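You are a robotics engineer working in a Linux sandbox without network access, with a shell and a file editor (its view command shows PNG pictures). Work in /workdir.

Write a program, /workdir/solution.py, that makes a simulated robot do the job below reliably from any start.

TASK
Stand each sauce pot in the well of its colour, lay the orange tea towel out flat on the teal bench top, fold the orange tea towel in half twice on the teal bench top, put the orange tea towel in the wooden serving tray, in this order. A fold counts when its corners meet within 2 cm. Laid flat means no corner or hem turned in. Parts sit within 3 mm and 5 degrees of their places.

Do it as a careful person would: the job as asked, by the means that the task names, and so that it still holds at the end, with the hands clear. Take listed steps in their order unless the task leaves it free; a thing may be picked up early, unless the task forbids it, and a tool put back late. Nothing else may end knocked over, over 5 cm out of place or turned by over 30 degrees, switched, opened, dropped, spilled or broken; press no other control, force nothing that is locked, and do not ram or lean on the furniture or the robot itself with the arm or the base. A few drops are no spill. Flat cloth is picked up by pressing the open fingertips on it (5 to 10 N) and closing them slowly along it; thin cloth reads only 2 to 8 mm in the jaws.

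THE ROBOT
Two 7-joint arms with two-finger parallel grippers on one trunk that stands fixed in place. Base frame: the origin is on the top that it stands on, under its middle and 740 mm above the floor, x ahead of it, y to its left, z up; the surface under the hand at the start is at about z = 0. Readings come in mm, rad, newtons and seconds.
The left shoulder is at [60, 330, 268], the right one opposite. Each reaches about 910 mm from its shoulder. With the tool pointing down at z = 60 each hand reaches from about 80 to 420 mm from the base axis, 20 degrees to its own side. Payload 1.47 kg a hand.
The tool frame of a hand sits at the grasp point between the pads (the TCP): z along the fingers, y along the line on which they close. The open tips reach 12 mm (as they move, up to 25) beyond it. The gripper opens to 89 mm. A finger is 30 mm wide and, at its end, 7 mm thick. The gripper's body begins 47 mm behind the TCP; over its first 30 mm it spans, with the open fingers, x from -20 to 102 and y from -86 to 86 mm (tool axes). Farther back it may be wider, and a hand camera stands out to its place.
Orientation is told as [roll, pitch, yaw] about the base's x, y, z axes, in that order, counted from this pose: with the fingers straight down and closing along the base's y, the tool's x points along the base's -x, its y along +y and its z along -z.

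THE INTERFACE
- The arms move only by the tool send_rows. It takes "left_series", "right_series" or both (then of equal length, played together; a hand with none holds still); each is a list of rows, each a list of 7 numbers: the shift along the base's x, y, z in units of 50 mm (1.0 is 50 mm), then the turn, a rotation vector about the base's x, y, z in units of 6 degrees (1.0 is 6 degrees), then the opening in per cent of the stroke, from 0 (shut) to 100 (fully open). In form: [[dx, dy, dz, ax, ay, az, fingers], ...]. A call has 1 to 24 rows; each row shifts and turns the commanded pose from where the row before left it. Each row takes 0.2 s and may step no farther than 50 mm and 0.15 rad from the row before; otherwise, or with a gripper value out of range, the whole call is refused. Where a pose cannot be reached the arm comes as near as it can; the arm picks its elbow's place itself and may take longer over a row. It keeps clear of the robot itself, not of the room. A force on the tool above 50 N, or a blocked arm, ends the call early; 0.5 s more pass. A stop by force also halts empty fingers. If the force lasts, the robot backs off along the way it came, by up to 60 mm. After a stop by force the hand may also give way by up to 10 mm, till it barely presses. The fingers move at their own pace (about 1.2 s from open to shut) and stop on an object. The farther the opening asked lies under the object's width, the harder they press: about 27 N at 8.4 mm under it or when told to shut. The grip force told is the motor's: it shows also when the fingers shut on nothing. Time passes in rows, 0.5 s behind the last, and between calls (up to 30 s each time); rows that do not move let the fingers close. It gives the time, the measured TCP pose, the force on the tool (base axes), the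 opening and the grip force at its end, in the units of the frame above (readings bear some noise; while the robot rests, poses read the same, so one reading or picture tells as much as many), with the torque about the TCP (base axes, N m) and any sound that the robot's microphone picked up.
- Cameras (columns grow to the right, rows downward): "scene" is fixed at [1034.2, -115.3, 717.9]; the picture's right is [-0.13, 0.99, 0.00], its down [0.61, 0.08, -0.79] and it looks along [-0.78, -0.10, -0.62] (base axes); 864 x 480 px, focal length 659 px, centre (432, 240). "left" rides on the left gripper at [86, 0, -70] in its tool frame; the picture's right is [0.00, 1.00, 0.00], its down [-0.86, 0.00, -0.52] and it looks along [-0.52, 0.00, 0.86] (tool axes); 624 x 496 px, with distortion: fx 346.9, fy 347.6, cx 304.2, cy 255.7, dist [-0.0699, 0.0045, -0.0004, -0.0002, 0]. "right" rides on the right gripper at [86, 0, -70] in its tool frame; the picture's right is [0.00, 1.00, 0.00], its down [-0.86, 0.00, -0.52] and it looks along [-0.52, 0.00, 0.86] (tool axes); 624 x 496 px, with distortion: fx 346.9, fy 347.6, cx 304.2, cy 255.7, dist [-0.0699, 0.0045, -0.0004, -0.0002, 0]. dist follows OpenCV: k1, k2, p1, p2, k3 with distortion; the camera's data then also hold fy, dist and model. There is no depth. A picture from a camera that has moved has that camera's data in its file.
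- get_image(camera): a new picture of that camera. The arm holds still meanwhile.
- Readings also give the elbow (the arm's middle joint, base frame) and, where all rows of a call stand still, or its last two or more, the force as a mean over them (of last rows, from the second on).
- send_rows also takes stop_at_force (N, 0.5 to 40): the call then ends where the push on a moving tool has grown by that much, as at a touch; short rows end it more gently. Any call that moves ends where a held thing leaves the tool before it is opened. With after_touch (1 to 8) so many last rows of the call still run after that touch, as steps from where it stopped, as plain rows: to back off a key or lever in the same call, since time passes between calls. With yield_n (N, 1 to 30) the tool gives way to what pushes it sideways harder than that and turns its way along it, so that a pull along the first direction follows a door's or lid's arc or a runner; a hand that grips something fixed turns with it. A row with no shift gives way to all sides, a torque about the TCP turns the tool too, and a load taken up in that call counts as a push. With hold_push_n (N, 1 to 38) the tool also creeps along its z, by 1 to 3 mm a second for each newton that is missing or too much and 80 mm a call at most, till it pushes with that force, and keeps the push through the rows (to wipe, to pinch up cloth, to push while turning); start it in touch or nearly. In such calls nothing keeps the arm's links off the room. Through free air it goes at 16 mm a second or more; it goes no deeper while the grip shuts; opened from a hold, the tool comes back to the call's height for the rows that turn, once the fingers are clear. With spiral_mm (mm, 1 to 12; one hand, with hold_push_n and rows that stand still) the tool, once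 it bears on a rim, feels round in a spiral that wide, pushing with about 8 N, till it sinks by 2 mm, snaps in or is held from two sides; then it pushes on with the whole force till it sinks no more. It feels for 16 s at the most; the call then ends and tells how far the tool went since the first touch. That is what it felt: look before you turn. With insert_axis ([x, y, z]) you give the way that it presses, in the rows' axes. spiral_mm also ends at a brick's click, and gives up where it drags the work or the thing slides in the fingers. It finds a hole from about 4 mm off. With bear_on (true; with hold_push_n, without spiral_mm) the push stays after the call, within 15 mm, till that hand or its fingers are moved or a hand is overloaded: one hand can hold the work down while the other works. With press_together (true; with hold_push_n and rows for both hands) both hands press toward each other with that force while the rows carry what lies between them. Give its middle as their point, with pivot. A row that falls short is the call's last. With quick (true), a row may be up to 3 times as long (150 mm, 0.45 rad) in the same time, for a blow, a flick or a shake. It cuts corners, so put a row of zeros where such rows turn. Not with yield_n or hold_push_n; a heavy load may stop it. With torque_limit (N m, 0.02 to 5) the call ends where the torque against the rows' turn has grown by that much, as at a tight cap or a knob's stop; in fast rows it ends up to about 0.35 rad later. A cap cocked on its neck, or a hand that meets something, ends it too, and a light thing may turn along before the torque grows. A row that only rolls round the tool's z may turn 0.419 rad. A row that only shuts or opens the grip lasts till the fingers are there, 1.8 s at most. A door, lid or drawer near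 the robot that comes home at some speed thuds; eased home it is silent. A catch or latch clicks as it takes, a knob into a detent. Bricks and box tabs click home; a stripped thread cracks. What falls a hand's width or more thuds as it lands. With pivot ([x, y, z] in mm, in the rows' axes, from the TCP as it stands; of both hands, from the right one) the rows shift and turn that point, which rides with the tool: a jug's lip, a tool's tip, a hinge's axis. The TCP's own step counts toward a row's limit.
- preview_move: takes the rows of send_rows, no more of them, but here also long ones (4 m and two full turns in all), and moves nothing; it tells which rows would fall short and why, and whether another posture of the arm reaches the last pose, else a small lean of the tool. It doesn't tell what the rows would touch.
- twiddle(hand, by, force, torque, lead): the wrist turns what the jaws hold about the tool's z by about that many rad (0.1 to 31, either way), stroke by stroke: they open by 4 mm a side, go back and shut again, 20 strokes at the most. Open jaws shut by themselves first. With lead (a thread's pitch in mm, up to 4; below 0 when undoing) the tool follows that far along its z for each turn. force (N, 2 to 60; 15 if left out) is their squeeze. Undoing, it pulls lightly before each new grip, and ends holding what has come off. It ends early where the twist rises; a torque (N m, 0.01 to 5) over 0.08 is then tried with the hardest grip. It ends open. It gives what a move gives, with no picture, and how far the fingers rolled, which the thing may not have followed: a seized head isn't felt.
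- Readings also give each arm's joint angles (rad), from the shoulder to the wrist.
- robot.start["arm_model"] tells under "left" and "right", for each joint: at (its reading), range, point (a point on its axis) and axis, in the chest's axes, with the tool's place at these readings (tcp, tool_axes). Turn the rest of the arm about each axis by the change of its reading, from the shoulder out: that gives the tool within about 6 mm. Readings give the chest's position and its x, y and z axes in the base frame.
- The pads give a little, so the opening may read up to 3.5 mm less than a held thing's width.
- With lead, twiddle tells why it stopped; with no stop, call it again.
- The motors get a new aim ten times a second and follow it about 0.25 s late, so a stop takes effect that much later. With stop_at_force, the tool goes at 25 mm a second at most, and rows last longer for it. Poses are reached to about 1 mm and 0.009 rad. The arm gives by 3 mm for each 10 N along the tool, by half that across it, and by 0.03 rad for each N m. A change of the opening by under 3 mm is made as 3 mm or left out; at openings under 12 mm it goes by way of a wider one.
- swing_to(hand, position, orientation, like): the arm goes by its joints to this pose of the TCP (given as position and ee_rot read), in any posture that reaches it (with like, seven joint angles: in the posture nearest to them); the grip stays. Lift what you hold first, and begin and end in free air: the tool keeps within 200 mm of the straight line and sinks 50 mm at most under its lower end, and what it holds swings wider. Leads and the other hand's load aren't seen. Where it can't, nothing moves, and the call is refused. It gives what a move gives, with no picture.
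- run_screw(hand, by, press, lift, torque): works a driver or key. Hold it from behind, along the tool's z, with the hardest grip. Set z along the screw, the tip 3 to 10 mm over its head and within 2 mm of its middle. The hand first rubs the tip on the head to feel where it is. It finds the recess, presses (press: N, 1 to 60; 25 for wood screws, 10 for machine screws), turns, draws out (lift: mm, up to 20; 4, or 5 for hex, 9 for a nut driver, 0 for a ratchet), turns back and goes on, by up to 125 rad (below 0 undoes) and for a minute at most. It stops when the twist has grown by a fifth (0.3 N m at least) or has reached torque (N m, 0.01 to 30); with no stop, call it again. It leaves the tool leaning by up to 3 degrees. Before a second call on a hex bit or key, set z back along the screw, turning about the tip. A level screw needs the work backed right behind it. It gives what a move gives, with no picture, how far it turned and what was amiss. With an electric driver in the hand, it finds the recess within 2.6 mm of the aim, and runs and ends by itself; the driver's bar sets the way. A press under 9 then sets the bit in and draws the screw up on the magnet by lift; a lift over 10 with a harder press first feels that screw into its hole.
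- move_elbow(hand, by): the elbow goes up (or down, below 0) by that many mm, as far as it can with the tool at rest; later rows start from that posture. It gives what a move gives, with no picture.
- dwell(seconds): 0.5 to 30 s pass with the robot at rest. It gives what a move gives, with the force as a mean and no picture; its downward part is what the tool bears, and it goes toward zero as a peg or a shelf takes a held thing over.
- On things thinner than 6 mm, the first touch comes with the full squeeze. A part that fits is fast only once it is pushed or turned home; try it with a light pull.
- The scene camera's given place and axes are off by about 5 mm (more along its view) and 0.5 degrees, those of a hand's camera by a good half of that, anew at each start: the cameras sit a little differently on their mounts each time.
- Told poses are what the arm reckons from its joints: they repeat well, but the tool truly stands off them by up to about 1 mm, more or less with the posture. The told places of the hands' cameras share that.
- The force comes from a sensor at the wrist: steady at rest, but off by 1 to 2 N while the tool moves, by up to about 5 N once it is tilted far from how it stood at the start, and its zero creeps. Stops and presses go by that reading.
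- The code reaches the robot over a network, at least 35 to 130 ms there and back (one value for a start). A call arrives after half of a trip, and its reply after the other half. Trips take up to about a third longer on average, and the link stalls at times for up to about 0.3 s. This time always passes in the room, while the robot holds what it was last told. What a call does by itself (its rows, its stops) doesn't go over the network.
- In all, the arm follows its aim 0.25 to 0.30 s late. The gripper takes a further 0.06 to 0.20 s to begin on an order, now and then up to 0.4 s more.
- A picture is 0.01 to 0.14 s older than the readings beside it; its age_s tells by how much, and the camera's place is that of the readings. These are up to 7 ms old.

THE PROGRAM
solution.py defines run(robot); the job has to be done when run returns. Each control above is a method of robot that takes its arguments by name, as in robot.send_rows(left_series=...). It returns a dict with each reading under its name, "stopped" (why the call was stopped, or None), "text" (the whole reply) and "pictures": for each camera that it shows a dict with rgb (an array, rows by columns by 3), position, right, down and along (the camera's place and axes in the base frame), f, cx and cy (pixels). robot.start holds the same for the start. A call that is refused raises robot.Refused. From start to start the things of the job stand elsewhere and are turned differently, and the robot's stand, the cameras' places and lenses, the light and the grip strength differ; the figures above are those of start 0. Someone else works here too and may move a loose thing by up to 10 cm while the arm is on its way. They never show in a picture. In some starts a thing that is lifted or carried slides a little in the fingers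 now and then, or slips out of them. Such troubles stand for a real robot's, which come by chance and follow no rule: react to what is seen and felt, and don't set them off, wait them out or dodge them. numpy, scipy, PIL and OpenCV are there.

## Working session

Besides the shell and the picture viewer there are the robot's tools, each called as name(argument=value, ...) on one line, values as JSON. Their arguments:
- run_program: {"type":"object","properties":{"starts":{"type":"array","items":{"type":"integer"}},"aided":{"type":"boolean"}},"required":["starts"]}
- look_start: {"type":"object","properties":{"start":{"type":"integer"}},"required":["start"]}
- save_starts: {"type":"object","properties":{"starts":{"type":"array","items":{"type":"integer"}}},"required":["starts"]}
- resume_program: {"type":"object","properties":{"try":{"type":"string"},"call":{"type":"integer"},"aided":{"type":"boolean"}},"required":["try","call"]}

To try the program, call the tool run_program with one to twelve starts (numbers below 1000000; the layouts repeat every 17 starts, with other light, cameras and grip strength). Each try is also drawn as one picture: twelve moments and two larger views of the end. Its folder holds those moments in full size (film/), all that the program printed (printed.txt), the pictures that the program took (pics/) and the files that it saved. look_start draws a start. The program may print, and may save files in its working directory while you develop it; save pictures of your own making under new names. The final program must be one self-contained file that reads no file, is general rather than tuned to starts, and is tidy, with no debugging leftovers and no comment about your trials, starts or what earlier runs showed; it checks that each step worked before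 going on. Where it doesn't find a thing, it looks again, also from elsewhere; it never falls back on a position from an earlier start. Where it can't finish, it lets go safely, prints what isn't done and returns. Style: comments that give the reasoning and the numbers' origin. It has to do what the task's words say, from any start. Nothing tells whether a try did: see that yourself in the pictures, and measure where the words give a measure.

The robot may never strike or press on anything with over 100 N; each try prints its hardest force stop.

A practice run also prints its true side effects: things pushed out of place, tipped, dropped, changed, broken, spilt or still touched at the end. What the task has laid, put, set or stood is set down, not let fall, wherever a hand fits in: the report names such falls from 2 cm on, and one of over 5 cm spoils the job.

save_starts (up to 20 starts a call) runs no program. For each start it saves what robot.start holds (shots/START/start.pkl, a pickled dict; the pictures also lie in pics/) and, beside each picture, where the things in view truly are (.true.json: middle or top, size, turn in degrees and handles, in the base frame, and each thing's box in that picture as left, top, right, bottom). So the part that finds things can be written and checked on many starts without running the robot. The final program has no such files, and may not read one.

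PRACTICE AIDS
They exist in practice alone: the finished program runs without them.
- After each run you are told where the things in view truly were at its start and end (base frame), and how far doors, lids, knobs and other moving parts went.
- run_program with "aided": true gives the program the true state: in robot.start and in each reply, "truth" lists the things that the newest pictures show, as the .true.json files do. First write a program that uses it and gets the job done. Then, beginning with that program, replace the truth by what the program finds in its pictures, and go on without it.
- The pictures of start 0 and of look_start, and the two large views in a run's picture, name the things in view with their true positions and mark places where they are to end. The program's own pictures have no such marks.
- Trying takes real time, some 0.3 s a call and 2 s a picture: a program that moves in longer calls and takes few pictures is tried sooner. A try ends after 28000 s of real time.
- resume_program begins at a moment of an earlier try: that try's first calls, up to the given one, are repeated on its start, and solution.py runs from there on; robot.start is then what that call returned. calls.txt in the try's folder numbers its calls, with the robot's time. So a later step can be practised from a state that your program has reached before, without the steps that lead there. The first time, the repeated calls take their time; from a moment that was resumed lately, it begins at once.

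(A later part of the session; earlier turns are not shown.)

```bash
cd /workdir; ls -la runs/070_start35; head -5 runs/070_start35/calls.txt; head -20 runs/070_start35/log.txt; cat dev/e1.py dev/e2.py dev/e3.py dev/e7.py dev/e8.py; grep -n -B3 -A25 "STATE 2 406" runs/073_start56/log.txt | cut -c1-220
```

```text
total 1524
drwxr-xr-x   4 agent agent    4096 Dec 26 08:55 .
drwxr-xr-x 181 agent agent    4096 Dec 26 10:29 ..
-rw-r--r--   1 agent agent    8942 Jan  1  1970 calls.txt
drwxr-xr-x   2 agent agent    4096 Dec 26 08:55 film
-rw-r--r--   1 agent agent 1375049 Jan  1  1970 film.png
-rw-r--r--   1 agent agent    2699 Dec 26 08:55 log.txt
drwxr-xr-x   2 agent agent    4096 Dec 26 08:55 pics
-rw-r--r--   1 agent agent       0 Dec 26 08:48 printed.txt
-rw-r--r--   1 agent agent  147508 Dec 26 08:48 solution.py
1 4.0 s swing_to
2 7.8 s swing_to
3 9.9 s send_rows
4 10.0 s get_image
5 10.2 s get_image
area 1 [365,-248] 19.6 0.109
  pic #1 right t 510 (0.503 ([353,-247] 90.2 [402,150]) [396,141] [402,143] [1.48,3.47,1.26,3.44] 1) {15 [[414,-46,1],[415,-441,1],[419,-447,2],[418,-56,1]] 0.5}
FOLD ((1.97 right 180)) [354,-447] [352,-48] 510
   STOP 19 stopped in row 2 (right hand): the force on the tool passed its limit at 50 N (the readings are from after the
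  balance 89/1.50:0.30(16) 83/1.39:0.67(18) 78/1.16:0.73(18) 73/0.90:0.83(19) 67/0.61:0.80(18) 62/0.33:0.86(17) 57/0.03:0.69(18) 52/0.00:0.47(14) 48/0.00:0.43(17) 41/0.00:0.74(18) 36/0.00:0.74(18) 31/0.00:0.60(16) 24/0.00:-0.86(3)
  pinch ((right [363,-377,2] 180 7.6)) 544
   OFF 21 right [357,-374,32] [362,-377,41] 180 [-0.34,-0.23]
  scene #3 23 {42 [[407,-60,1],[403,-157,9],[413,-160,11],[410,-69,2]] 0.25} (39.7 4.3)
  scene #4 28 {27 [[408,-59,1],[400,-73,12],[404,-47,3],[412,-65,2]] 0.26} (39.7 43.2)
  pat right 0 0
  scene #5 37 {26 [[408,-58,1],[401,-63,11],[406,-47,3],[412,-64,2]] 0.26} (39.7 88.8)
fold True
  pic #6 right t 575 (0.251 ([345,-149] 91.6 [207,147]) [201,137] [206,145] [3.8,10.1,1.9,0.7] 1) {26 [[408,-58,1],[401,-63,11],[406,-47,3],[412,-64,2]] 0.26}
CARRY [345,-149,92] 33.3 left [551,71] 90 (34 34 42 42 42) 30 575
  slide left 182 [0.0,0.0] 30 30
   STOP 50 stopped in row 3 (left hand): the held thing left the tool; the commanded pose is now the measured one
  pic #8 left t 602 (0.223 ([465,73] 180 [183,145]) [181,136] [182,143] [2.9,0.96,2.4,4.85] 0.772) {25 [[565,6,-4],[561,6,7],[576,8,-5],[560,2,0]] 0.26}
  front 550
CARRY [477,73,0] 11.3 left [550,73] 90 (34 34 42 42 42) 2 602
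  scene #10 60 {25 [[565,6,-4],[561,6,7],[576,8,-5],[560,2,0]] 0.26} (88.3 88.8)
def run(robot):
    a = Arms(robot)
    T = {n: truth(a, n) for n in ('chilli','garlic','mint','mango','wooden','towel')}
    show(a,'start')
    for h in HANDS:
        s = 1 if h=='left' else -1
        try:
            a.swing(h, Pose([400, s*300, 420], 180, (10,0)))
        except robot.Refused as e: print('refused', e)
        show(a,'swing'); print(a.now[h+'_joint angles'])
    for h in HANDS: a.look(h)
    a.look('scene')
    for n in ('chilli','garlic','mint','mango'):
        if T[n] is None: continue
        c = T[n]['centre'][:2]
        for h in HANDS:
            r = dist(c, a.shoulder[h][:2])
            if r > 720: continue
            if not(r<200 or c[0]<120): continue
            for tw in (0, 60, -60, 120,-120):
                goal = Pose(at(c, 60), a.bearing(h,c)+180+tw)
                rows = a.rows({h:[goal.moved(UP*150), goal]}, 150)[h]
                if len(rows)>24: 
                    rows = rows[:24]
                t = robot.preview_move(**{h+'_series': rows})
                print(n, c, h, int(r), tw, len(rows), t['text'][:300])
    print(t)
    c = np.array(T['wooden']['centre'])
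    yaw = T['wooden']['yaw']
    w = c[:2] + 122*direction(yaw+90)
    for tw in (0,90):
        a.move({'left': Pose(at(w,200), a.bearing('left',w)+180+tw)}); show(a,'wells'); a.look('left')
    a.move({'left': Pose([400,300,420],180)})
    c = np.array(T['towel']['centre'])
    a.gap['right']=50
    a.move({'right':[Pose(at(c,150),180), Pose(at(c,35),180)]}); show(a,'down')
    a.grip({'right':0}); show(a,'shut'); print(a.now['text'])
    a.move({'right':[Pose(at(c,480),180)]}); show(a,'up')
def run(robot):
    a = Arms(robot)
    D = {'truth': a.now['truth'], 'pics': {}}
    T = {}
    def look(tag, h):
        D['pics'][tag] = a.look(h).picture
        for x in a.now['truth']: T[x['name']] = x
    for h in HANDS:
        s = 1 if h=='left' else -1
        a.swing(h, Pose([400, s*330, 430], 180, (14,0)))
    look('L', 'left'); look('R','right'); look('S','scene')
    a.move({'right': Pose([380,-60,430],190,(14,0)), 'left': Pose([400,450,430],180,(14,0))})
    look('M','right'); look('L2','left')
    a.move({'right': Pose([330,-560,430],165,(14,0))})
    look('R2','right')
    c = np.array(T['wooden serving tray']['centre']); yaw = T['wooden serving tray']['yaw']
    w = c[:2] + 122*direction(yaw+90)
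    h = 'left'
    for tw in (-80,0,80):
        y = a.bearing(h,w)+180+tw
        a.move({h: Pose(at(w-50*direction(y),170), y)}); look('W%d'%tw, h)
    a.move({'left': Pose([400,400,430],180)})
    for n in ('chilli','garlic','mint','mango'):
        c = np.array(T[n+' sauce pot']['centre'][:2]); h='right'
        r = dist(c,a.shoulder[h][:2])
        if r<210 or c[0]<100: continue
        y = a.bearing(h,c)+180
        a.move({h: Pose(at(c-50*direction(y),180), y)}); look('P'+n, h)
    D['truth'] = T
    _pickle.dump(D, open('data.pkl','wb'))
def run(robot):
    j = PotJob(robot)
    j.survey(); LOG('survey', j.bench, j.tray.middle, j.tray.yaw, j.pots)
    j.stand_pots()
    for h in HANDS: j.park(h)
    show(j, 'end')
def run(robot):
    def skip(j):
        j.pots = {c: (w, FLOOR_Z) for c, w in zip(COLOURS, j.tray.wells)}; j.well_colours = list(COLOURS); j.choose_sides()
        class S: pass
        s = S(); s.box = (j.middle - 100 * j.side, 90., np.array([198., 141.])); s.spans = np.array([[400.]])
        j.pinch_edge = lambda *a: LOG('EDGE', a[0], a[1].p, a[1].yaw, a[1].lean)
        j.put_in_tray(s); s.box = (j.middle, 90., 0); j.fold_across(s)
    main(robot, Dbg.survey, skip)
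class Fake:
    def __init__(s, mid, size): s.box = (mid, 90., np.array(size))
    axis = Outline.axis
    def end(s, way): return s.box[0] + way * s.box[2][0] / 2
def run(robot):
    j = Dbg(robot); j.aided = False; j.survey(); j.well_colours = list(COLOURS); j.pots = {c: (w, FLOOR_Z) for c, w in j.wells.items()}
    j.choose_sides(); j.stand_pots = lambda: None; j.come_down = lambda *a: False; j.start_afresh = lambda s: None
    j.open_end = -j.side; j.length = 200.; j.front = j.bench[:, 0].max() - 5
    seen = Fake(j.middle - 100 * j.side, (202, 145))
    
    plan = j.plan_carry(j.packet(seen))
    if plan: j.slide(seen, plan[-1])
    else: LOG('CARRY none')
    os = __import__('os'); os.system("grep -E '^(area|LAND|CARRY|  slide)' log.txt")
68-STATE 1 373 0.844
69-  pinch ((left [309,-70,3] 94.8 3) (right [342,-441,2] 94.9 3)) 386
70-  pic #42 right t 406 (0.507 ([303,-238] 83.8 [404,150]) [396,141] [403,145] [3.95,4.75,3.08,1.66] 1) {12 [[345,-452,1],[384,-58,1],[388,-51,3],[352,-446,5]] 0.52}
71:STATE 2 406 0.871
72-SPREAD 2 (10 8) [[345,-452,1],[384,-58,1],[388,-51,3],[352,-446,5]]
73-  close 2 #43 right {12 [[345,-452,1],[384,-58,1],[388,-51,3],[352,-446,5]] 0.52}
74-  close 2 #44 right {12 [[345,-452,1],[384,-58,1],[388,-51,3],[352,-446,5]] 0.52}
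75-FOLD ((11 right 174)) [281,-436] [324,-38] 416
76-  balance 56/1.50:-0.44(16) 56/1.65:-0.49(18) 56/1.82:-0.50(18) 56/2.00:-0.45(18) 56/2.15:-0.44(18) 56/2.31:-0.40(18) 50/2.45:-0.35(15) 46/2.57:-0.36(16) 38/2.70:-0.33(19) 35/2.81:-0.43(19) 27/2.96:-0.49(19) 24/3.13:-
77-  pinch ((right [291,-391,4] 174 3.7)) 447
78-   OFF 296 right [288,-391,34] [293,-395,42] 174 [5.9,-8.4]
79-  scene #46 298 {37 [[384,-132,14],[385,-57,1],[388,-50,3],[368,-131,33]] 0.25} (40 3.7)
80-  scene #47 303 {33 [[392,-79,7],[392,-5,1],[396,1,3],[390,-75,16]] 0.25} (40 43.7)
81-  pat right 0 0
82-  scene #48 310 {25 [[395,-67,8],[392,-5,2],[396,2,4],[395,-54,21]] 0.25} (40 88.8)
83-  pic #49 right t 470 (0.234 ([326,-79] 81.6 [188,150]) [181,140] [188,148] [3.6,17.5,0.9,1.0] 1) {25 [[395,-67,8],[392,-5,2],[396,2,4],[395,-54,21]] 0.25}
84-STATE 3 470 0.683
85-SPREAD 3 (69) [[395,-67,8],[392,-5,2],[396,2,4],[395,-54,21]]
86-  close 3 #50 right {25 [[395,-67,8],[392,-5,2],[396,2,4],[395,-54,21]] 0.25}
87-check ((0.959 [1.12,0.58]) (0.928 [1.29,0.42]) (0.963 [-0.71,0.62]) (0.892 [-1.0,1.04]))
88-CARRY [326,-79,82] 16.3 left [495,-19] -90 (-36 -36 -44 -44 -46) 28 481
89-  slide left 172 [0.0,0.0] 28 28
90-   STOP 329 stopped in row 3 (left hand): the held thing left the tool; the commanded pose is now the measured one
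91-  pic #53 left t 503 (0.22 ([418,-21] 3.93 [173,157]) [163,144] [172,156] [3.5,0.4,8.3,1.0] 0.75) {21 [[449,-84,8],[514,-64,1],[521,-66,3],[469,-86,13]] 0.25}
92-  front 499
93-  pic #54 right t 513 (0.22 ([416,-17] 3.82 [176,153]) [166,143] [175,152] [4.0,3.9,7.4,1.1] 0.761) {21 [[449,-84,8],[514,-64,1],[521,-66,3],[469,-86,13]] 0.25}
94-STATE 0 513 
95-  hem [343,-93] 3 0.725 None 1 None
96-FLATTEN heap 513
```

```bash
cd /workdir; cat dev/p2_room.py; sed -n 1,60p dev/p3_pots.py
```

```text
# ------------------------------------------------- keeping clear of the room

# The fence stands about 205 mm behind the origin. Poses are chosen so that an upright
# elbow stays before the first x; no move is made that takes it past the second.
REAR_PLANNED, REAR_NEVER = -135.0, -180.0


def tip_length(gap):
    """How far the fingertips reach beyond the TCP. The fingers swing on 55 mm links:
    12 mm when open and at most 25, as the interface says."""
    return np.sqrt(55.0 ** 2 - (35.5 - (STROKE - gap) / 2) ** 2) - 30.0


def elbow_rear(x, sideways):
    """The rearmost x of the elbow's housing, which reaches 60 mm round the joint and
    120 mm along its axis; `sideways` is that axis' x."""
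    return x - 60.0 - 60.0 * np.abs(sideways)


def hand_points(gap):
    """Points on the outside of the hand, in its tool frame."""
    tip, half = tip_length(gap), gap / 2
    blocks = [((-15, 0, 15), (half, half + 8), (tip, tip - 20)),       # pads
              ((-15, 15), (half + 20,), (tip - 42,)),                  # finger roots
              ((-20, 20), (half + 42,), (-47, -77)),                   # knuckles
              ((70, 86, 102), (0, 20), (-47, -90)),                    # camera
              ((-38, 38), (0, 55), (-80, -150)),                       # body
              ((-70,), (20,), (-85, -130)),                            # box on its back
              ((-45, 45), (25,), (-200, -260)), ((0,), (50,), (-200, -260))]   # wrist
    points = np.array([p for block in blocks for p in itertools.product(*block)], float)
    return np.r_[points, points * [1, -1, 1]]


class Room(Arms):
    """The arms together with what is known of the bench and the things on it."""

    def __init__(self, robot):
        super().__init__(robot)
        self.bench, self.tray, self.heap = None, None, []
        self.pots = {}                                        # colour: (place, height of its foot)
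        self.load = dict.fromkeys(HANDS, np.zeros((0, 3)))    # a held pot, in the tool frame

    def posts(self, without=()):
        """Upright cylinders to keep off, as rows of x, y, radius, bottom, top."""
        posts = [(0, 0, 52, 0, 60), (20, 0, 40, 55, 112), (-70, 0, 40, 55, 112),
                 (-15, 0, 28, 0, 900)]                        # the mast between the arms
        for x, y, _ in self.shoulder.values():
            posts += [(x, y, 64, 0, 14), (x, y, 48, 0, 200), (x, y, 78, 190, 330)]
        posts += [(*place, POT_RADIUS, 0, foot + POT_HEIGHT)
                  for colour, (place, foot) in self.pots.items() if colour not in without]
        return np.array(posts + ([] if "towel" in without else self.heap), float)

    def room_at(self, points, without=()):
        """The least distance from the points to the posts and the tray."""
        posts, z = self.posts(without), points[:, 2:]
        aside = np.linalg.norm(points[:, None, :2] - posts[:, :2], axis=2) - posts[:, 2]
        room = np.max([aside, z - posts[:, 4], posts[:, 3] - z], axis=0).min()
        for shape, top in ((self.tray.footprint, RIM_Z), (self.tray.box, WALL_Z)) if self.tray else ():
            room = min(room, np.maximum(-depth_in(shape, points), z[:, 0] - top).min())
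        return float(room)

    def clearance(self, pose, gap, without=()):
        return self.room_at(pose.p + hand_points(gap) @ pose.axes.T, without)

    def room_in_tray(self, pose, gap):
        """The hand's clearance, where its fingers may reach into the tray."""
        points = pose.p + hand_points(gap) @ pose.axes.T
        return self.room_at(points[(depth_in(self.tray.box, points) < 10) | (points[:, 2] > WALL_Z + 4)])

    def wrist(self, hand, pose):
        """The wrist joint as seen from the shoulder. It lies 247 mm behind the TCP and
        76 mm to the side, in the upright plane of the arm (arm_model)."""
        along = pose.axes[:, 2]
        flange = pose.p - 247.0 * along - self.shoulder[hand]
        return flange + 76.0 * unit(np.cross(np.cross(UP, flange), along))

    def stretch(self, hand, pose):
        return float(np.linalg.norm(self.wrist(hand, pose)))

    def rear(self, hand, pose):
        """How far back the elbow reaches when it stands over the line from shoulder to
        wrist; the upper arm is 298 mm long and the forearm 351 mm (arm_model)."""
        wrist = self.wrist(hand, pose)
        span, level = np.linalg.norm(wrist), np.linalg.norm(wrist[:2])
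        opened = np.arccos(np.clip((298.0 ** 2 + span ** 2 - 351.0 ** 2) / (2 * 298.0 * span), -1, 1))
        out = 298.0 * np.cos(np.arctan2(wrist[2], level) + opened)
        return elbow_rear(self.shoulder[hand][0] + out * wrist[0] / level, wrist[1] / level)

    def in_reach(self, hand, pose, far=628.0):
        """The arm spans 134 to 648 mm. Folded up, or with its wrist over its own foot, it
        pushes its elbow back toward the fence. The robot keeps a wrist 180 mm from the
        other arm's shoulder."""
        wrist = self.wrist(hand, pose)
        return (160 < np.linalg.norm(wrist) < far and wrist[:2] @ direction(self.bearing(hand, pose.p)) > 60
                and abs(self.twist(hand, pose)) < 155 and self.rear(hand, pose) > REAR_PLANNED
                and dist((pose.p - 200 * pose.axes[:, 2])[:2], self.shoulder[other(hand)][:2]) > 190)

    def route(self, hand, start, goal, z=0.0, near=190.0):
        """Way points on an arc round the hand's own shoulder, at the height z or more:
        a straight line might pass too near the arm's foot."""
        ends = [np.array([dist(p.p[:2], self.shoulder[hand][:2]), self.bearing(hand, p.p),
                          self.twist(hand, p), max(p.p[2], z), *p.lean]) for p in (start, goal)]
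        legs = max(1 if near < 200 else 2, int(np.ceil(abs(ends[1][1] - ends[0][1]) / 28.0)))
        way = []
        for k in range(legs + 1):
            radius, bearing, twist, height, *lean = ends[0] + (ends[1] - ends[0]) * k / legs
            radius = max(radius, near) if 0 < k < legs else radius
            place = self.shoulder[hand][:2] + radius * direction(bearing)
            way.append(Pose(at(place, height), bearing + 180 + twist, lean))
        return way[0 if start.p[2] < z - 3 else 1:] + ([goal] if goal.p[2] < z else [])

    def along(self, hand, start, way):
        """Poses every 30 mm or 15 degrees along the way points."""
        poses = []
        for a, b in zip([start] + way, way):
            a, b = self.unwound(hand, a), self.unwound(hand, b)
            count = int(max(dist(a.p, b.p) / 30, abs(a.yaw - b.yaw) / 15)) + 2
            poses += [a.toward(b, s) for s in np.linspace(0, 1, count)[1:]]
        return poses

    def clear_route(self, hand, start, goal, gap, load, without=()):
        """The lowest route on which the hand, and the tool-frame points of its `load`,
        keep 12 mm off everything, or as much as they have at its ends; else None."""
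        points = np.r_[hand_points(gap), load]

        def room(pose):
            return self.room_at(pose.p + points @ pose.axes.T, without)

        need = min(12.0, room(start) - 1, room(goal) - 1)
        back = min(REAR_PLANNED, self.rear(hand, start), self.rear(hand, goal)) - 12

        def clear(first, way):
            return all(room(p) > need and self.rear(hand, p) > back for p in self.along(hand, first, way))

        def arc(first, last):
            shapes = itertools.product((0.0, 115.0, 150.0, 190.0, 260.0, 330.0), (190.0, 280.0, 380.0))
            ways = (self.route(hand, first, last, z, near) for z, near in shapes)
            return next((way for way in ways if clear(first, way)), None)

        def way_out(pose):
            """Between the mast and an arm's foot no arc may fit; a straight line leads out forward."""
            changes = itertools.product((160, 80), (0, 70, -70), (110, 40), (0, 40, -40), (0.0, 0.5, 1.0))
            exits = (Pose(pose.p + shift, pose.yaw + turn, part * pose.lean) for *shift, turn, part in changes)
            return next((p for p in exits if self.in_reach(hand, p) and clear(pose, [p])), pose) if pose.p[0] < 150 else pose

        way = arc(start, goal)
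        if way is None and min(start.p[0], goal.p[0]) < 150:
            first, last = way_out(start), way_out(goal)
            way = arc(first, last)
            way = way and [first] + way + [goal]
        return way

    def foresee(self, hand, joints, poses):
        """For the arm following the poses from these joints: how far back its elbow
        reaches at each, and a cost that is under 1.5 where the elbow stays upright, off
        the fence and every joint off its stop."""
        chain = self.chain[hand]
        track = chain.follow(joints, poses)
        points, axes = (np.array(part) for part in zip(*(chain.state(q)[:2] for q in track)))
        rear = elbow_rear(points[:, 3, 0], axes[:, 3, 0])
        elbow, wrist = (points[:, k, :2] - points[0, 0, :2] for k in (3, 5))
        aside = (elbow * left_of(wrist)).sum(axis=1) / np.linalg.norm(wrist, axis=1)
        spare = np.minimum(track - chain.range[:, 0], chain.range[:, 1] - track).min(axis=1)
        cost = ((np.maximum(REAR_PLANNED - rear, 0) / 15) ** 2 + (aside / 100) ** 2
                + (track[:, 2] / 1.2) ** 2 + (np.maximum(0.15 - spare, 0) / 0.06) ** 2)
        return rear, float(cost.max())

    def prepare(self, hand, way):
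        """Where the hand is in free air, swivels the elbow to the posture from which the
        arm follows the way best. Returns the cost that is left."""
        here = self.pose(hand)
        poses = self.along(hand, here, way)
        body = here.p + np.r_[hand_points(self.gap[hand]), self.load[hand]] @ here.axes.T
        room = min(self.room_at(body), body[:, 2].min(), 50.0)
        for _ in range(3):
            cost = self.foresee(hand, self.joints(hand), poses)[1]
            if cost < 1.5 or room < 20:
                break
            options = [(self.foresee(hand, q, poses)[1], q) for q in self.chain[hand].swivels(self.joints(hand), room / 2)]
            least, like = min(options, key=lambda o: o[0], default=(cost, None))
            if least > cost - 0.6 or not self.swing(hand, here, like):
                break
            LOG("   swivel", hand, cost, least, self.off(hand, here))
            cost = least
        return cost

    def move(self, paths, step=48.0, **options):
        for hand, path in paths.items():
            poses = self.along(hand, self.pose(hand), [path] if isinstance(path, Pose) else list(path))
            rear = self.foresee(hand, self.joints(hand), poses)[0]
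            if rear.min() < min(REAR_NEVER, rear[0] - 3):
                LOG("   FENCE", hand, rear[0], rear.min(), poses[0].p, poses[-1].p)
                return "the elbow would meet the fence"
        return super().move(paths, step, **options)

    def travel(self, hand, goal, step=48.0, without=()):
        """Takes the hand to the goal if there is a way; tells whether it got there. A way
        that no one posture serves is taken leg by leg."""
        if self.off(hand, goal) < 2:
            return True
        way = self.clear_route(hand, self.pose(hand), goal, self.gap[hand], self.load[hand], without)
        if way is None:
            return False
        legs = [way] if self.prepare(hand, way) < 2.5 else [[pose] for pose in way]
        for leg in legs:
            if len(legs) > 1:
                self.prepare(hand, leg)
            if not self.reaches({hand: leg}) or self.move({hand: leg}, step):
                return False
        return self.off(hand, goal) < 8

    def rest_pose(self, hand):
        """High up on the hand's own side, out of the other hand's way and view."""
        bearing = 48.0 * np.sign(self.shoulder[hand][1])
        return Pose(at(self.shoulder[hand][:2] + 400 * direction(bearing), 380), bearing + 180)

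    def rise(self, hand):
        """Takes the hand up and nearer to upright, as far as the arm can; tells whether it moved."""
        here, gap = self.pose(hand), self.gap[hand]
        outward = at(direction(self.bearing(hand, here.p)), 0)
        need = min(self.clearance(here, gap, ("towel",)) - 1, 10.0)
        for up, out, part in itertools.product((120, 50), (0, -50, 50), (1.0, 0.5, 0.0)):
            pose = Pose(here.p + up * UP + out * outward, here.yaw, part * here.lean)
            if (all(self.clearance(p, gap, ("towel",)) > need for p in self.along(hand, here, [pose]))
                    and self.stretch(hand, pose) < 640 and self.reaches({hand: pose}) and not self.move({hand: pose})):
                return True
        return False

    def park(self, hand):
        """Where there is no route the hand rises first. It swings by the joints only from
        high up, since a swing may sink by 50 mm and stray by 200."""
        goal = self.rest_pose(hand)
        for _ in range(5):
            if (self.off(hand, goal) < 15 or self.travel(hand, goal)
                    or self.pose(hand).p[2] > 220 and self.swing(hand, goal) or not self.rise(hand)):
                return

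    def viewpoint(self, hand, target, distance, twist, lean=0.0):
        """A pose whose camera has the target at that distance, 18 degrees off the
        fingers' direction: in the upper part of the picture, clear of the fingers."""
        pose = Pose(np.zeros(3), self.bearing(hand, target) + 180 + twist, (lean, 0))
        sight = np.array([86.0, 0, -70]) + distance * np.array([-0.31, 0, 0.95])
        return pose.to(target - pose.axes @ sight)

    def look_at(self, hand, target, distance, twists=(0, 50, -50, 100, -100), leans=(0, 20, -20, -40)):
        """A picture of the target from the first viewpoint that the hand can take."""
        self.park(other(hand))
        self.gap[hand] = STROKE
        for lean, twist in itertools.product(leans, twists):
            pose = self.viewpoint(hand, target, distance, twist, lean)
            if (self.in_reach(hand, pose) and self.clearance(pose, self.gap[hand]) > 10
                    and self.travel(hand, pose)):
                return self.look(hand)
        return None

    def nearer_hand(self, place):
        return min(HANDS, key=lambda h: dist(place[:2], self.shoulder[h][:2]))


def other(hand):
    return HANDS[1 - HANDS.index(hand)]


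# --------------------------------------------------------------- the survey

SURE = 0.8   # pots score 0.85 or more, other patches 0.72 or less


class Survey(Room):
    """Finds the bench and the things on it, and how the hands' cameras are mounted."""

    def __init__(self, robot):
        super().__init__(robot)
        self.well_colours = None
        self.doubted = set()   # the colours of pots that may have toppled

    @property
    def wells(self):
        return dict(zip(self.well_colours, self.tray.wells))

    def stands(self, colour):
        return colour in self.pots and dist(self.pots[colour][0], self.wells[colour]) < 5

    def set_tray(self, tray):
        """The pots that stand in their wells go where the tray goes."""
        standing = [c for c in COLOURS if self.well_colours and self.stands(c)]
        self.tray = tray
        self.pots.update({c: (self.wells[c], FLOOR_Z) for c in standing})

    def overviews(self, back=False):
        """Pictures of the whole bench from 500 mm up, each hand sweeping its half;
        with `back`, from other places, which show what lies behind the arms' feet."""
        stations = ([(400, 50, 175, 14), (400, 330, 180, 14), (410, 400, 180, -12), (330, 570, 195, 14)] if not back else
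                    [(260, 70, 150, 0), (470, 200, 180, -10), (140, 640, 235, 0)])
        views = []
        self.gap = dict.fromkeys(HANDS, STROKE)
        for pair in zip(stations, stations[::-1]):
            goals = {h: Pose((x, side * y, 430), side * yaw, (lean, 0))
                     for h, side, (x, y, yaw, lean) in zip(HANDS, (1, -1), pair)}
            ways = {h: self.route(h, self.pose(h), goals[h]) for h in HANDS}
            for hand in HANDS:
                self.prepare(hand, ways[hand])
            self.move(ways)
            views += [self.look(h) for h in HANDS]
        return views

    def survey(self):
        """Looks for everything afresh; where something is missing, from other places too."""
        if self.bench is None:
            # The arms may start with the wrist near its stop, so they first swing to a
            # plain posture, the one farther out first so that the other finds room.
            for hand in sorted(HANDS, key=lambda h: -self.pose(h).p[1] * self.shoulder[h][1]):
                self.swing(hand, Pose((400, self.shoulder[hand][1], 430), 180, (14, 0)))
        else:
            for hand in sorted(HANDS, key=lambda h: self.pose(h).p[1] * self.shoulder[h][1]):
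                self.park(hand)
        views, tray = [], None
        for back in (False, True):
            views += self.overviews(back)
            bench = find_bench(views) if self.bench is None else self.bench
            tray = None if bench is None else find_tray(views, bench)
```

```bash
cd /workdir; tail -40 runs/070_start35/solution.py | cut -c1-260; ls dev; grep -n "50[89]\.\|510\." runs/070_start35/calls.txt | head; grep -n " 40[4-9]\.\| 41[0-9]\." runs/073_start56/calls.txt
```

```text
    turn = min((90, -90), key=lambda t: abs(j.twist(hand, Pose(at(edge, 0), heading(-out) + t))) + abs(j.twist(hand, Pose(at(goal, 0), heading(-goal_out) + t))))
    a = j.pinch_pose(hand, edge - inside * out, heading(-out) + turn, gap).moved(6 * UP)
    j.come_down({hand: a}, gap); j.rub([hand], push, out)
    a = j.unwound(hand, j.pose(hand)); b = j.unwound(hand, Pose(at(goal - inside * goal_out, a.p[2]), heading(-goal_out) + turn))
    n = int(max(dist(a.p, b.p) / 10, abs(a.yaw - b.yaw) / 4)) + 1
    way = [a.toward(b, s) for s in np.linspace(0, 1, n + 1)]
    LOG('slide', a.p, a.yaw, b.p, b.yaw, n, j.send({hand: [row(p, q, gap) for p, q in zip(way, way[1:])]}, hold_push_n=push), j.pose(hand).p)
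    j.release([hand]); j.last_seen = goal - 100 * goal_out
def ftake(j, hand, hem, out, lean=40., gap=80., reach=16., low=-36.):
    turn = min((90, -90), key=lambda t: abs(j.twist(hand, Pose(at(hem, 0), heading(-out) + t))))
    def pose(x, z, g):
        return dipped(Pose(np.zeros(3), heading(-out) + turn), at(hem + (x - g / 2 * np.cos(np.radians(lean))) * out, z - 7 * np.sin(np.radians(lean))), g, out, lean)
    j.gap[hand] = gap
    LOG('travel', j.travel(hand, pose(14, 40, gap)))
    LOG(j.move({hand: [pose(14, low, gap), pose(-reach, low, gap)]}, 12.)); corners(j, 'under', hand)
    j.move({hand: pose(-reach, 6, gap)}, 8.); corners(j, 'up', hand)
    gaps = np.linspace(gap, 0, 11); way = [pose(-reach, 6, g) for g in gaps]
    j.gap[hand] = 0.; j.send({hand: [row(a, b, g) for a, b, g in zip(way, way[1:], gaps[1:])]}); corners(j, 'shut', hand)
def relay2(j, hand, out, way, end, H=178., lean=25.):
    p, yaw = j.tips(hand)[:2], j.pose(hand).yaw
    j.move({hand: j.pose(hand).moved(at(-20 * out, 50))}, 20.)
    j.go({hand: [(at(p - 70 * out, 130), yaw), (at(p - 110 * out, H + 30), yaw)]}, 25.); corners(j, 'hang')
    j.go({hand: [(at(end - 250 * way, H + 30), 180.)]}, 30.)
    j.go({hand: [(at(end + r * way, z), 180.) for r, z in ((-230, H - 10), (-160, H - 35), (-70, 65))]}, 18.)
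    here = j.pose(hand); low = dipped(here, at(end, 6.), 0., way, lean)
    j.move({hand: low}, 18.); corners(j, 'down', hand)
    j.grip({hand: 14.}); j.move({hand: [low.moved(at(25 * way, 3)), low.moved(at(35 * way, 60))]}, 8.); corners(j, 'laid', hand)
    j.last_seen = end - 80 * way
def press(j, hand, spot, out, floor, run=0., push=8., gap=12., tag=''):
    pose = Pose(np.zeros(3), heading(out)); pose = pose.to(at(spot, floor + 12) - tip_length(gap) * pose.axes[:, 2])
    j.gap[hand] = gap; j.travel(hand, pose.moved(60 * UP)); j.move({hand: pose}, 20.)
    j.rub([hand], push, out, (run, gap, 0., 6)); LOG('pressed', j.tips(hand), j.force(hand)); j.release([hand]); corners(j, tag, hand)
def exp(j):
    j.stand_pots = lambda: None
    j.last_seen = j.middle
    LOG('fold', j.fold_across(j.see_towel(460., 5.)))
    seen = j.see_towel(330., 8.)
    LOG('result', j.put_in_tray(seen))
    j.drop_all(); j.see_tray(); corners(j, 'end')
def run(robot): guarded(robot, exp)
b.sh
base0.py
c1.py
c2.py
c3.py
c4.py
c5.py
cn.py
dbg.py
e1.py
e10.py
e2.py
e3.py
e4.py
e5.py
e6.py
e7.py
e8.py
e9.py
ed1.py
ed2.py
f1.py
f2.py
k1.py
lay.py
lp.py
mk1.sh
mock.py
mont.py
o1.py
old_p2_0900.txt
old_p3_0900.txt
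old_p4_0800.txt
old_p4_0900.txt
old_p4_crease.txt
old_tray1.txt
p0_core.py
p1_see.py
p1t_see.py
p2_room.py
p3_pots.py
p4_towel.py
pl.py
pt.py
pv.py
pv2.py
pv3.py
pv4.py
q1.py
rc.py
rp.py
rs.py
sg.py
side.py
sm.py
t1.py
t2.py
t3.py
t4.py
t5.py
t6.py
tl.py
tl.sh
top.py
tp.py
x1.py
xl.py
xm.py
xm2.py
319:319 509.9 s send_rows
320:320 510.1 s get_image
266:266 405.6 s send_rows
267:267 405.7 s get_image
268:268 407.2 s preview_move
269:269 411.4 s send_rows
270:270 411.5 s preview_move
271:271 413.7 s send_rows
272:272 413.7 s get_image
273:273 413.8 s preview_move
274:274 416.3 s send_rows
275:275 416.4 s get_image
276:276 416.5 s preview_move
277:277 418.9 s send_rows
278:278 418.9 s get_image
```

```bash
cd /workdir; grep -n "def guarded" -B32 -A22 runs/070_start35/solution.py | cut -c1-330; cat dev/rs.py | cut -c1-300 | head -60; cat dev/mk1.sh; grep -E "^area|^survey|^tray|^bench" runs/073_start56/log.txt | head; head -12 runs/073_start56/log.txt | cut -c1-300
```

```text
2603-        r = super().travel(hand, goal, *a, **k)
2604-        if not r: LOG('   no travel', self.calls, hand, self.pose(hand).p, goal.p, goal.yaw, goal.lean)
2605-        return r
2606-    def move(self, paths, step=48.0, **o):
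2607-        r = super().move(paths, step, **o)
2608-        for h, p in paths.items():
2609-            g = p if isinstance(p, Pose) else p[-1]
2610-            if not r and self.off(h, g) > 8: LOG('   OFF', self.calls, h, self.pose(h).p, g.p, g.yaw, g.lean)
2611-        return r
2612-def main(robot, *steps):
2613-    j = Dbg(robot); j.aided = bool(robot.start.get('truth'))
2614-    try:
2615-        for s in steps: s(j)
2616-    except GiveUp as e: LOG('GIVEUP', e); print('GIVEUP', e)
2617-    except Exception: LOG(_tb.format_exc()); print(_tb.format_exc()[-300:])
2618-    j.drop_all() if hasattr(j, 'lead') else None
2619-    for h in HANDS: j.park(h)
2620-    LOG('done', j.now['time'], _time.process_time())
2621-STATES={510.1: {'mount': {'left': [0.0, -1.0, 8.6, -0.1, 0.3, 0.3], 'right': [2.95, 1.3, 0.3, -0.05, 0.09, 0.02]}, 'bench': [[-136, -548], [368, -548], [540, -544], [552, -532], [556, 716], [552, 748], [540, 760], [-128, 776], [-152, 752], [-160, 608], [-156, -472], [-152, -524]], 'tray': ([290, 388], 287.0), 'middle': [365
2622-MODEL={'arm_model': {'left': {'at': [0.70058, 0.30491, 0.10315, 1.58406, -0.03194, 1.25384, -2.33368], 'range': [[-3.05433, 3.05433], [-2.02458, 2.05949], [-3.05433, 3.05433], [-0.05236, 3.15905], [-3.05433, 3.05433], [-1.65806, 3.10669], [-3.05433, 3.05433]], 'point': [[60.0, 330.0, 0.0], [60.0, 330.0, 0.0], [127.2, 273.3,
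2623-
2624-def resumed(robot):
2625-    t = robot.start['time']; st = STATES[min(STATES, key=lambda s: abs(s - t))]
2626-    for k, v in MODEL.items(): robot.start.setdefault(k, v)
2627-    j = Dbg(robot); j.aided = True; j.k = st['k']
2628-    j.bench = np.array(st['bench'], float); j.tray = Tray(*st['tray'])
2629-    for h, m in st['mount'].items(): j.mount[h] = np.array(m)
2630-    j.gap = {h: 0.0 if j.opening(h) < 14 else j.opening(h) for h in HANDS}
2631-    if 'middle' in st:
2632-        j.well_colours = list(COLOURS); j.pots = {c: (w, FLOOR_Z) for c, w in j.wells.items()}
2633-        j.heap = [(*st['middle'], 0, 0, 0)]; j.choose_sides()
2634-    return j
2635:def guarded(robot, f):
2636-    j = resumed(robot)
2637-    try: f(j)
2638-    except GiveUp as e: LOG('GIVEUP', e); print('GIVEUP', e)
2639-    except Exception: LOG(_tb.format_exc()); print(_tb.format_exc()[-300:])
2640-Y = np.array([0, 1.])
2641-def corners(j, tag='', cam='scene'):
2642-    j.look(cam); t = truth(j, 'towel'); C = t and np.array(t['own_corners'])
2643-    LOG('C', tag, '#%d' % j.pics, C, t and t['top_z'], 'spread', t and max(dist(a, b) for a in C for b in C), [j.opening(h) for h in HANDS], j.now['time'])
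2644-def side(j, edge, tag='side'):
2645-    j.gap['right'] = STROKE
2646-    pose = Pose(np.zeros(3), 180, (20, 0)); pose = pose.to(at(edge + (115, 0), 22) - 12 * pose.axes[:, 2])
2647-    j.travel('right', pose.moved(60 * UP)); j.move({'right': pose}, 20.); corners(j, tag, 'right'); j.move({'right': pose.moved(60 * UP)})
2648-def stroke(j, hand, way, run=53., press=0., z=9.):
2649-    here, gap = j.pose(hand), 44.
2650-    place, j.gap[hand] = j.tips(hand)[:2] + gap / 2 * way, gap
2651-    for r, step in ((-2.0, 4.0), (run, 10.0)):
2652-        j.move({hand: dipped(here, at(place + r * way, z), gap, way, -12.0)}, step)
2653-    if press: j.rub([hand], press, way)
2654-    j.release([hand])
2655-def take2(j, hand, seen, way):
2656-    edge = seen.end(-way)
2657-    turn = min((90, -90), key=lambda t: abs(j.twist(hand, Pose(at(edge, 0), heading(way) + t))))
"""rs.py extra.py TRY:TIME ... : builds solution.py for resuming; prints the call numbers"""
import sys,re,json,pickle,os
S={}
for a in sys.argv[2:]:
    run,t=a.split(':'); t=float(t)
    C=[l.split() for l in open(f'/workdir/runs/{run}/calls.txt') if l[0].isdigit()]
    c=[x for x in C if float(x[1])<=t+.5][-1]
    k=int(run.split('start')[1].split('_')[0]); st={'mount':{}}
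    src=run
    if not any(l.startswith('survey') for l in open(f'/workdir/runs/{run}/log.txt')): src='017_start%d'%k
    for l in open(f'/workdir/runs/{src}/log.txt'):
        if l.startswith('mount'): st['mount'][l.split()[2]]=json.loads(re.search(r'\[.*?\]',l).group())
        if l.startswith('survey'):
            st['bench']=json.loads(re.search(r'\[\[.*?\]\]',l).group()); m=re.search(r'\]\] \((\[.*?\]) ([-0-9.]+)\)',l)
            if m: st['tray']=(json.loads(m.group(1)),float(m.group(2)))
        if l.startswith('area'): st['middle']=json.loads(re.search(r'\[.*?\]',l).group())
    st['k']=k; S[float(c[1])]=st; print(run,c)
p=pickle.load(open('/workdir/shots/0/start.pkl','rb'))
open('/tmp/extra.py','w').write('STATES=%r\nMODEL=%r\n'%(S,{k:p[k] for k in('arm_model','chest position')})+'''
def resumed(robot):
    t = robot.start['time']; st = STATES[min(STATES, key=lambda s: abs(s - t))]
    for k, v in MODEL.items(): robot.start.setdefault(k, v)
    j = Dbg(robot); j.aided = True; j.k = st['k']
    j.bench = np.array(st['bench'], float); j.tray = Tray(*st['tray'])
    for h, m in st['mount'].items(): j.mount[h] = np.array(m)
    j.gap = {h: 0.0 if j.opening(h) < 14 else j.opening(h) for h in HANDS}
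    if 'middle' in st:
        j.well_colours = list(COLOURS); j.pots = {c: (w, FLOOR_Z) for c, w in j.wells.items()}
        j.heap = [(*st['middle'], 0, 0, 0)]; j.choose_sides()
    return j
def guarded(robot, f):
    j = resumed(robot)
    try: f(j)
    except GiveUp as e: LOG('GIVEUP', e); print('GIVEUP', e)
    except Exception: LOG(_tb.format_exc()); print(_tb.format_exc()[-300:])
'''+open(sys.argv[1]).read())
os.system('sh /workdir/dev/b.sh /tmp/extra.py')
cd /workdir; cat dev/xm.py > dev/x1.py; cat >> dev/x1.py <<F
def exp(j):
    Y = np.array([0, 1.]); hand = 'right'
    dpinch(j, hand, np.array([${2:-354.}, -447.]), -Y, $1); peel(j, hand, -Y, False)
def run(robot): guarded(robot, exp)
F
python3 dev/rs.py dev/x1.py 033_start35:510 >/dev/null
survey 17.5 [[-188,-504],[376,-504],[488,-500],[500,-488],[500,796],[488,808],[-176,820],[-196,800],[-204,664],[-208,-32],[-204,-456],[-200,-492]] ([296,396] 267) ((392 -144 109 0 40) (392 -144 60.7 0 90)) ((red ([204,-256] 0)) (white ([149,-25] 0)) (green ([49,-231] 0)) (yellow ([179,144] 0)))
area 1 [332,-234] 58.5 28.9
survey 17.5 [[-188,-504],[376,-504],[488,-500],[500,-488],[500,796],[488,808],[-176,820],[-196,800],[-204,664],[-208,-32],[-204,-456],[-200,-492]] ([296,396] 267) ((392 -144 109 0 40) (392 -144 60.7 0 90)) ((red ([204,-256] 0)) (white ([149,-25] 0)) (green ([49,-231] 0)) (yellow ([179,144] 0)))
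mount wells left 3 [1.72,-1.07,2.54,-0.45,0.02,-0.04] 0.524
   swivel right 1.53 0.0217 0.897
mount wells right 3 [1.7,0.45,1.92,-0.29,-0.85,-0.2] 0.377
plan yellow right [178,142,56] 256 -15 [216,236,62] 255 61.1
take yellow right 1 [180,139] [179,144] {[179,141,30] 0}
rim yellow [-0.47,-0.94] 0.1 [0.0,0.0,0.0,1.0] drop -1 [196,167,138] {[196,168,138] 0}
lowered [0.41,-0.19,-0.26] [-0.7,-0.3,2.6] False
plan green right [49,-226,55] 267 30 [269,232,61] 160 81.9
take green right 1 [45,-231] [49,-231] {[46,-230,30] 0}
rim green [0.56,0.66] 0.0822 [0.0,0.0,1.0,0.0] drop 1.5 [278,230,126] {[279,230,126] 0}
lowered [0.72,-0.55,0.44] [-3.4,-1.2,3.4] False
```

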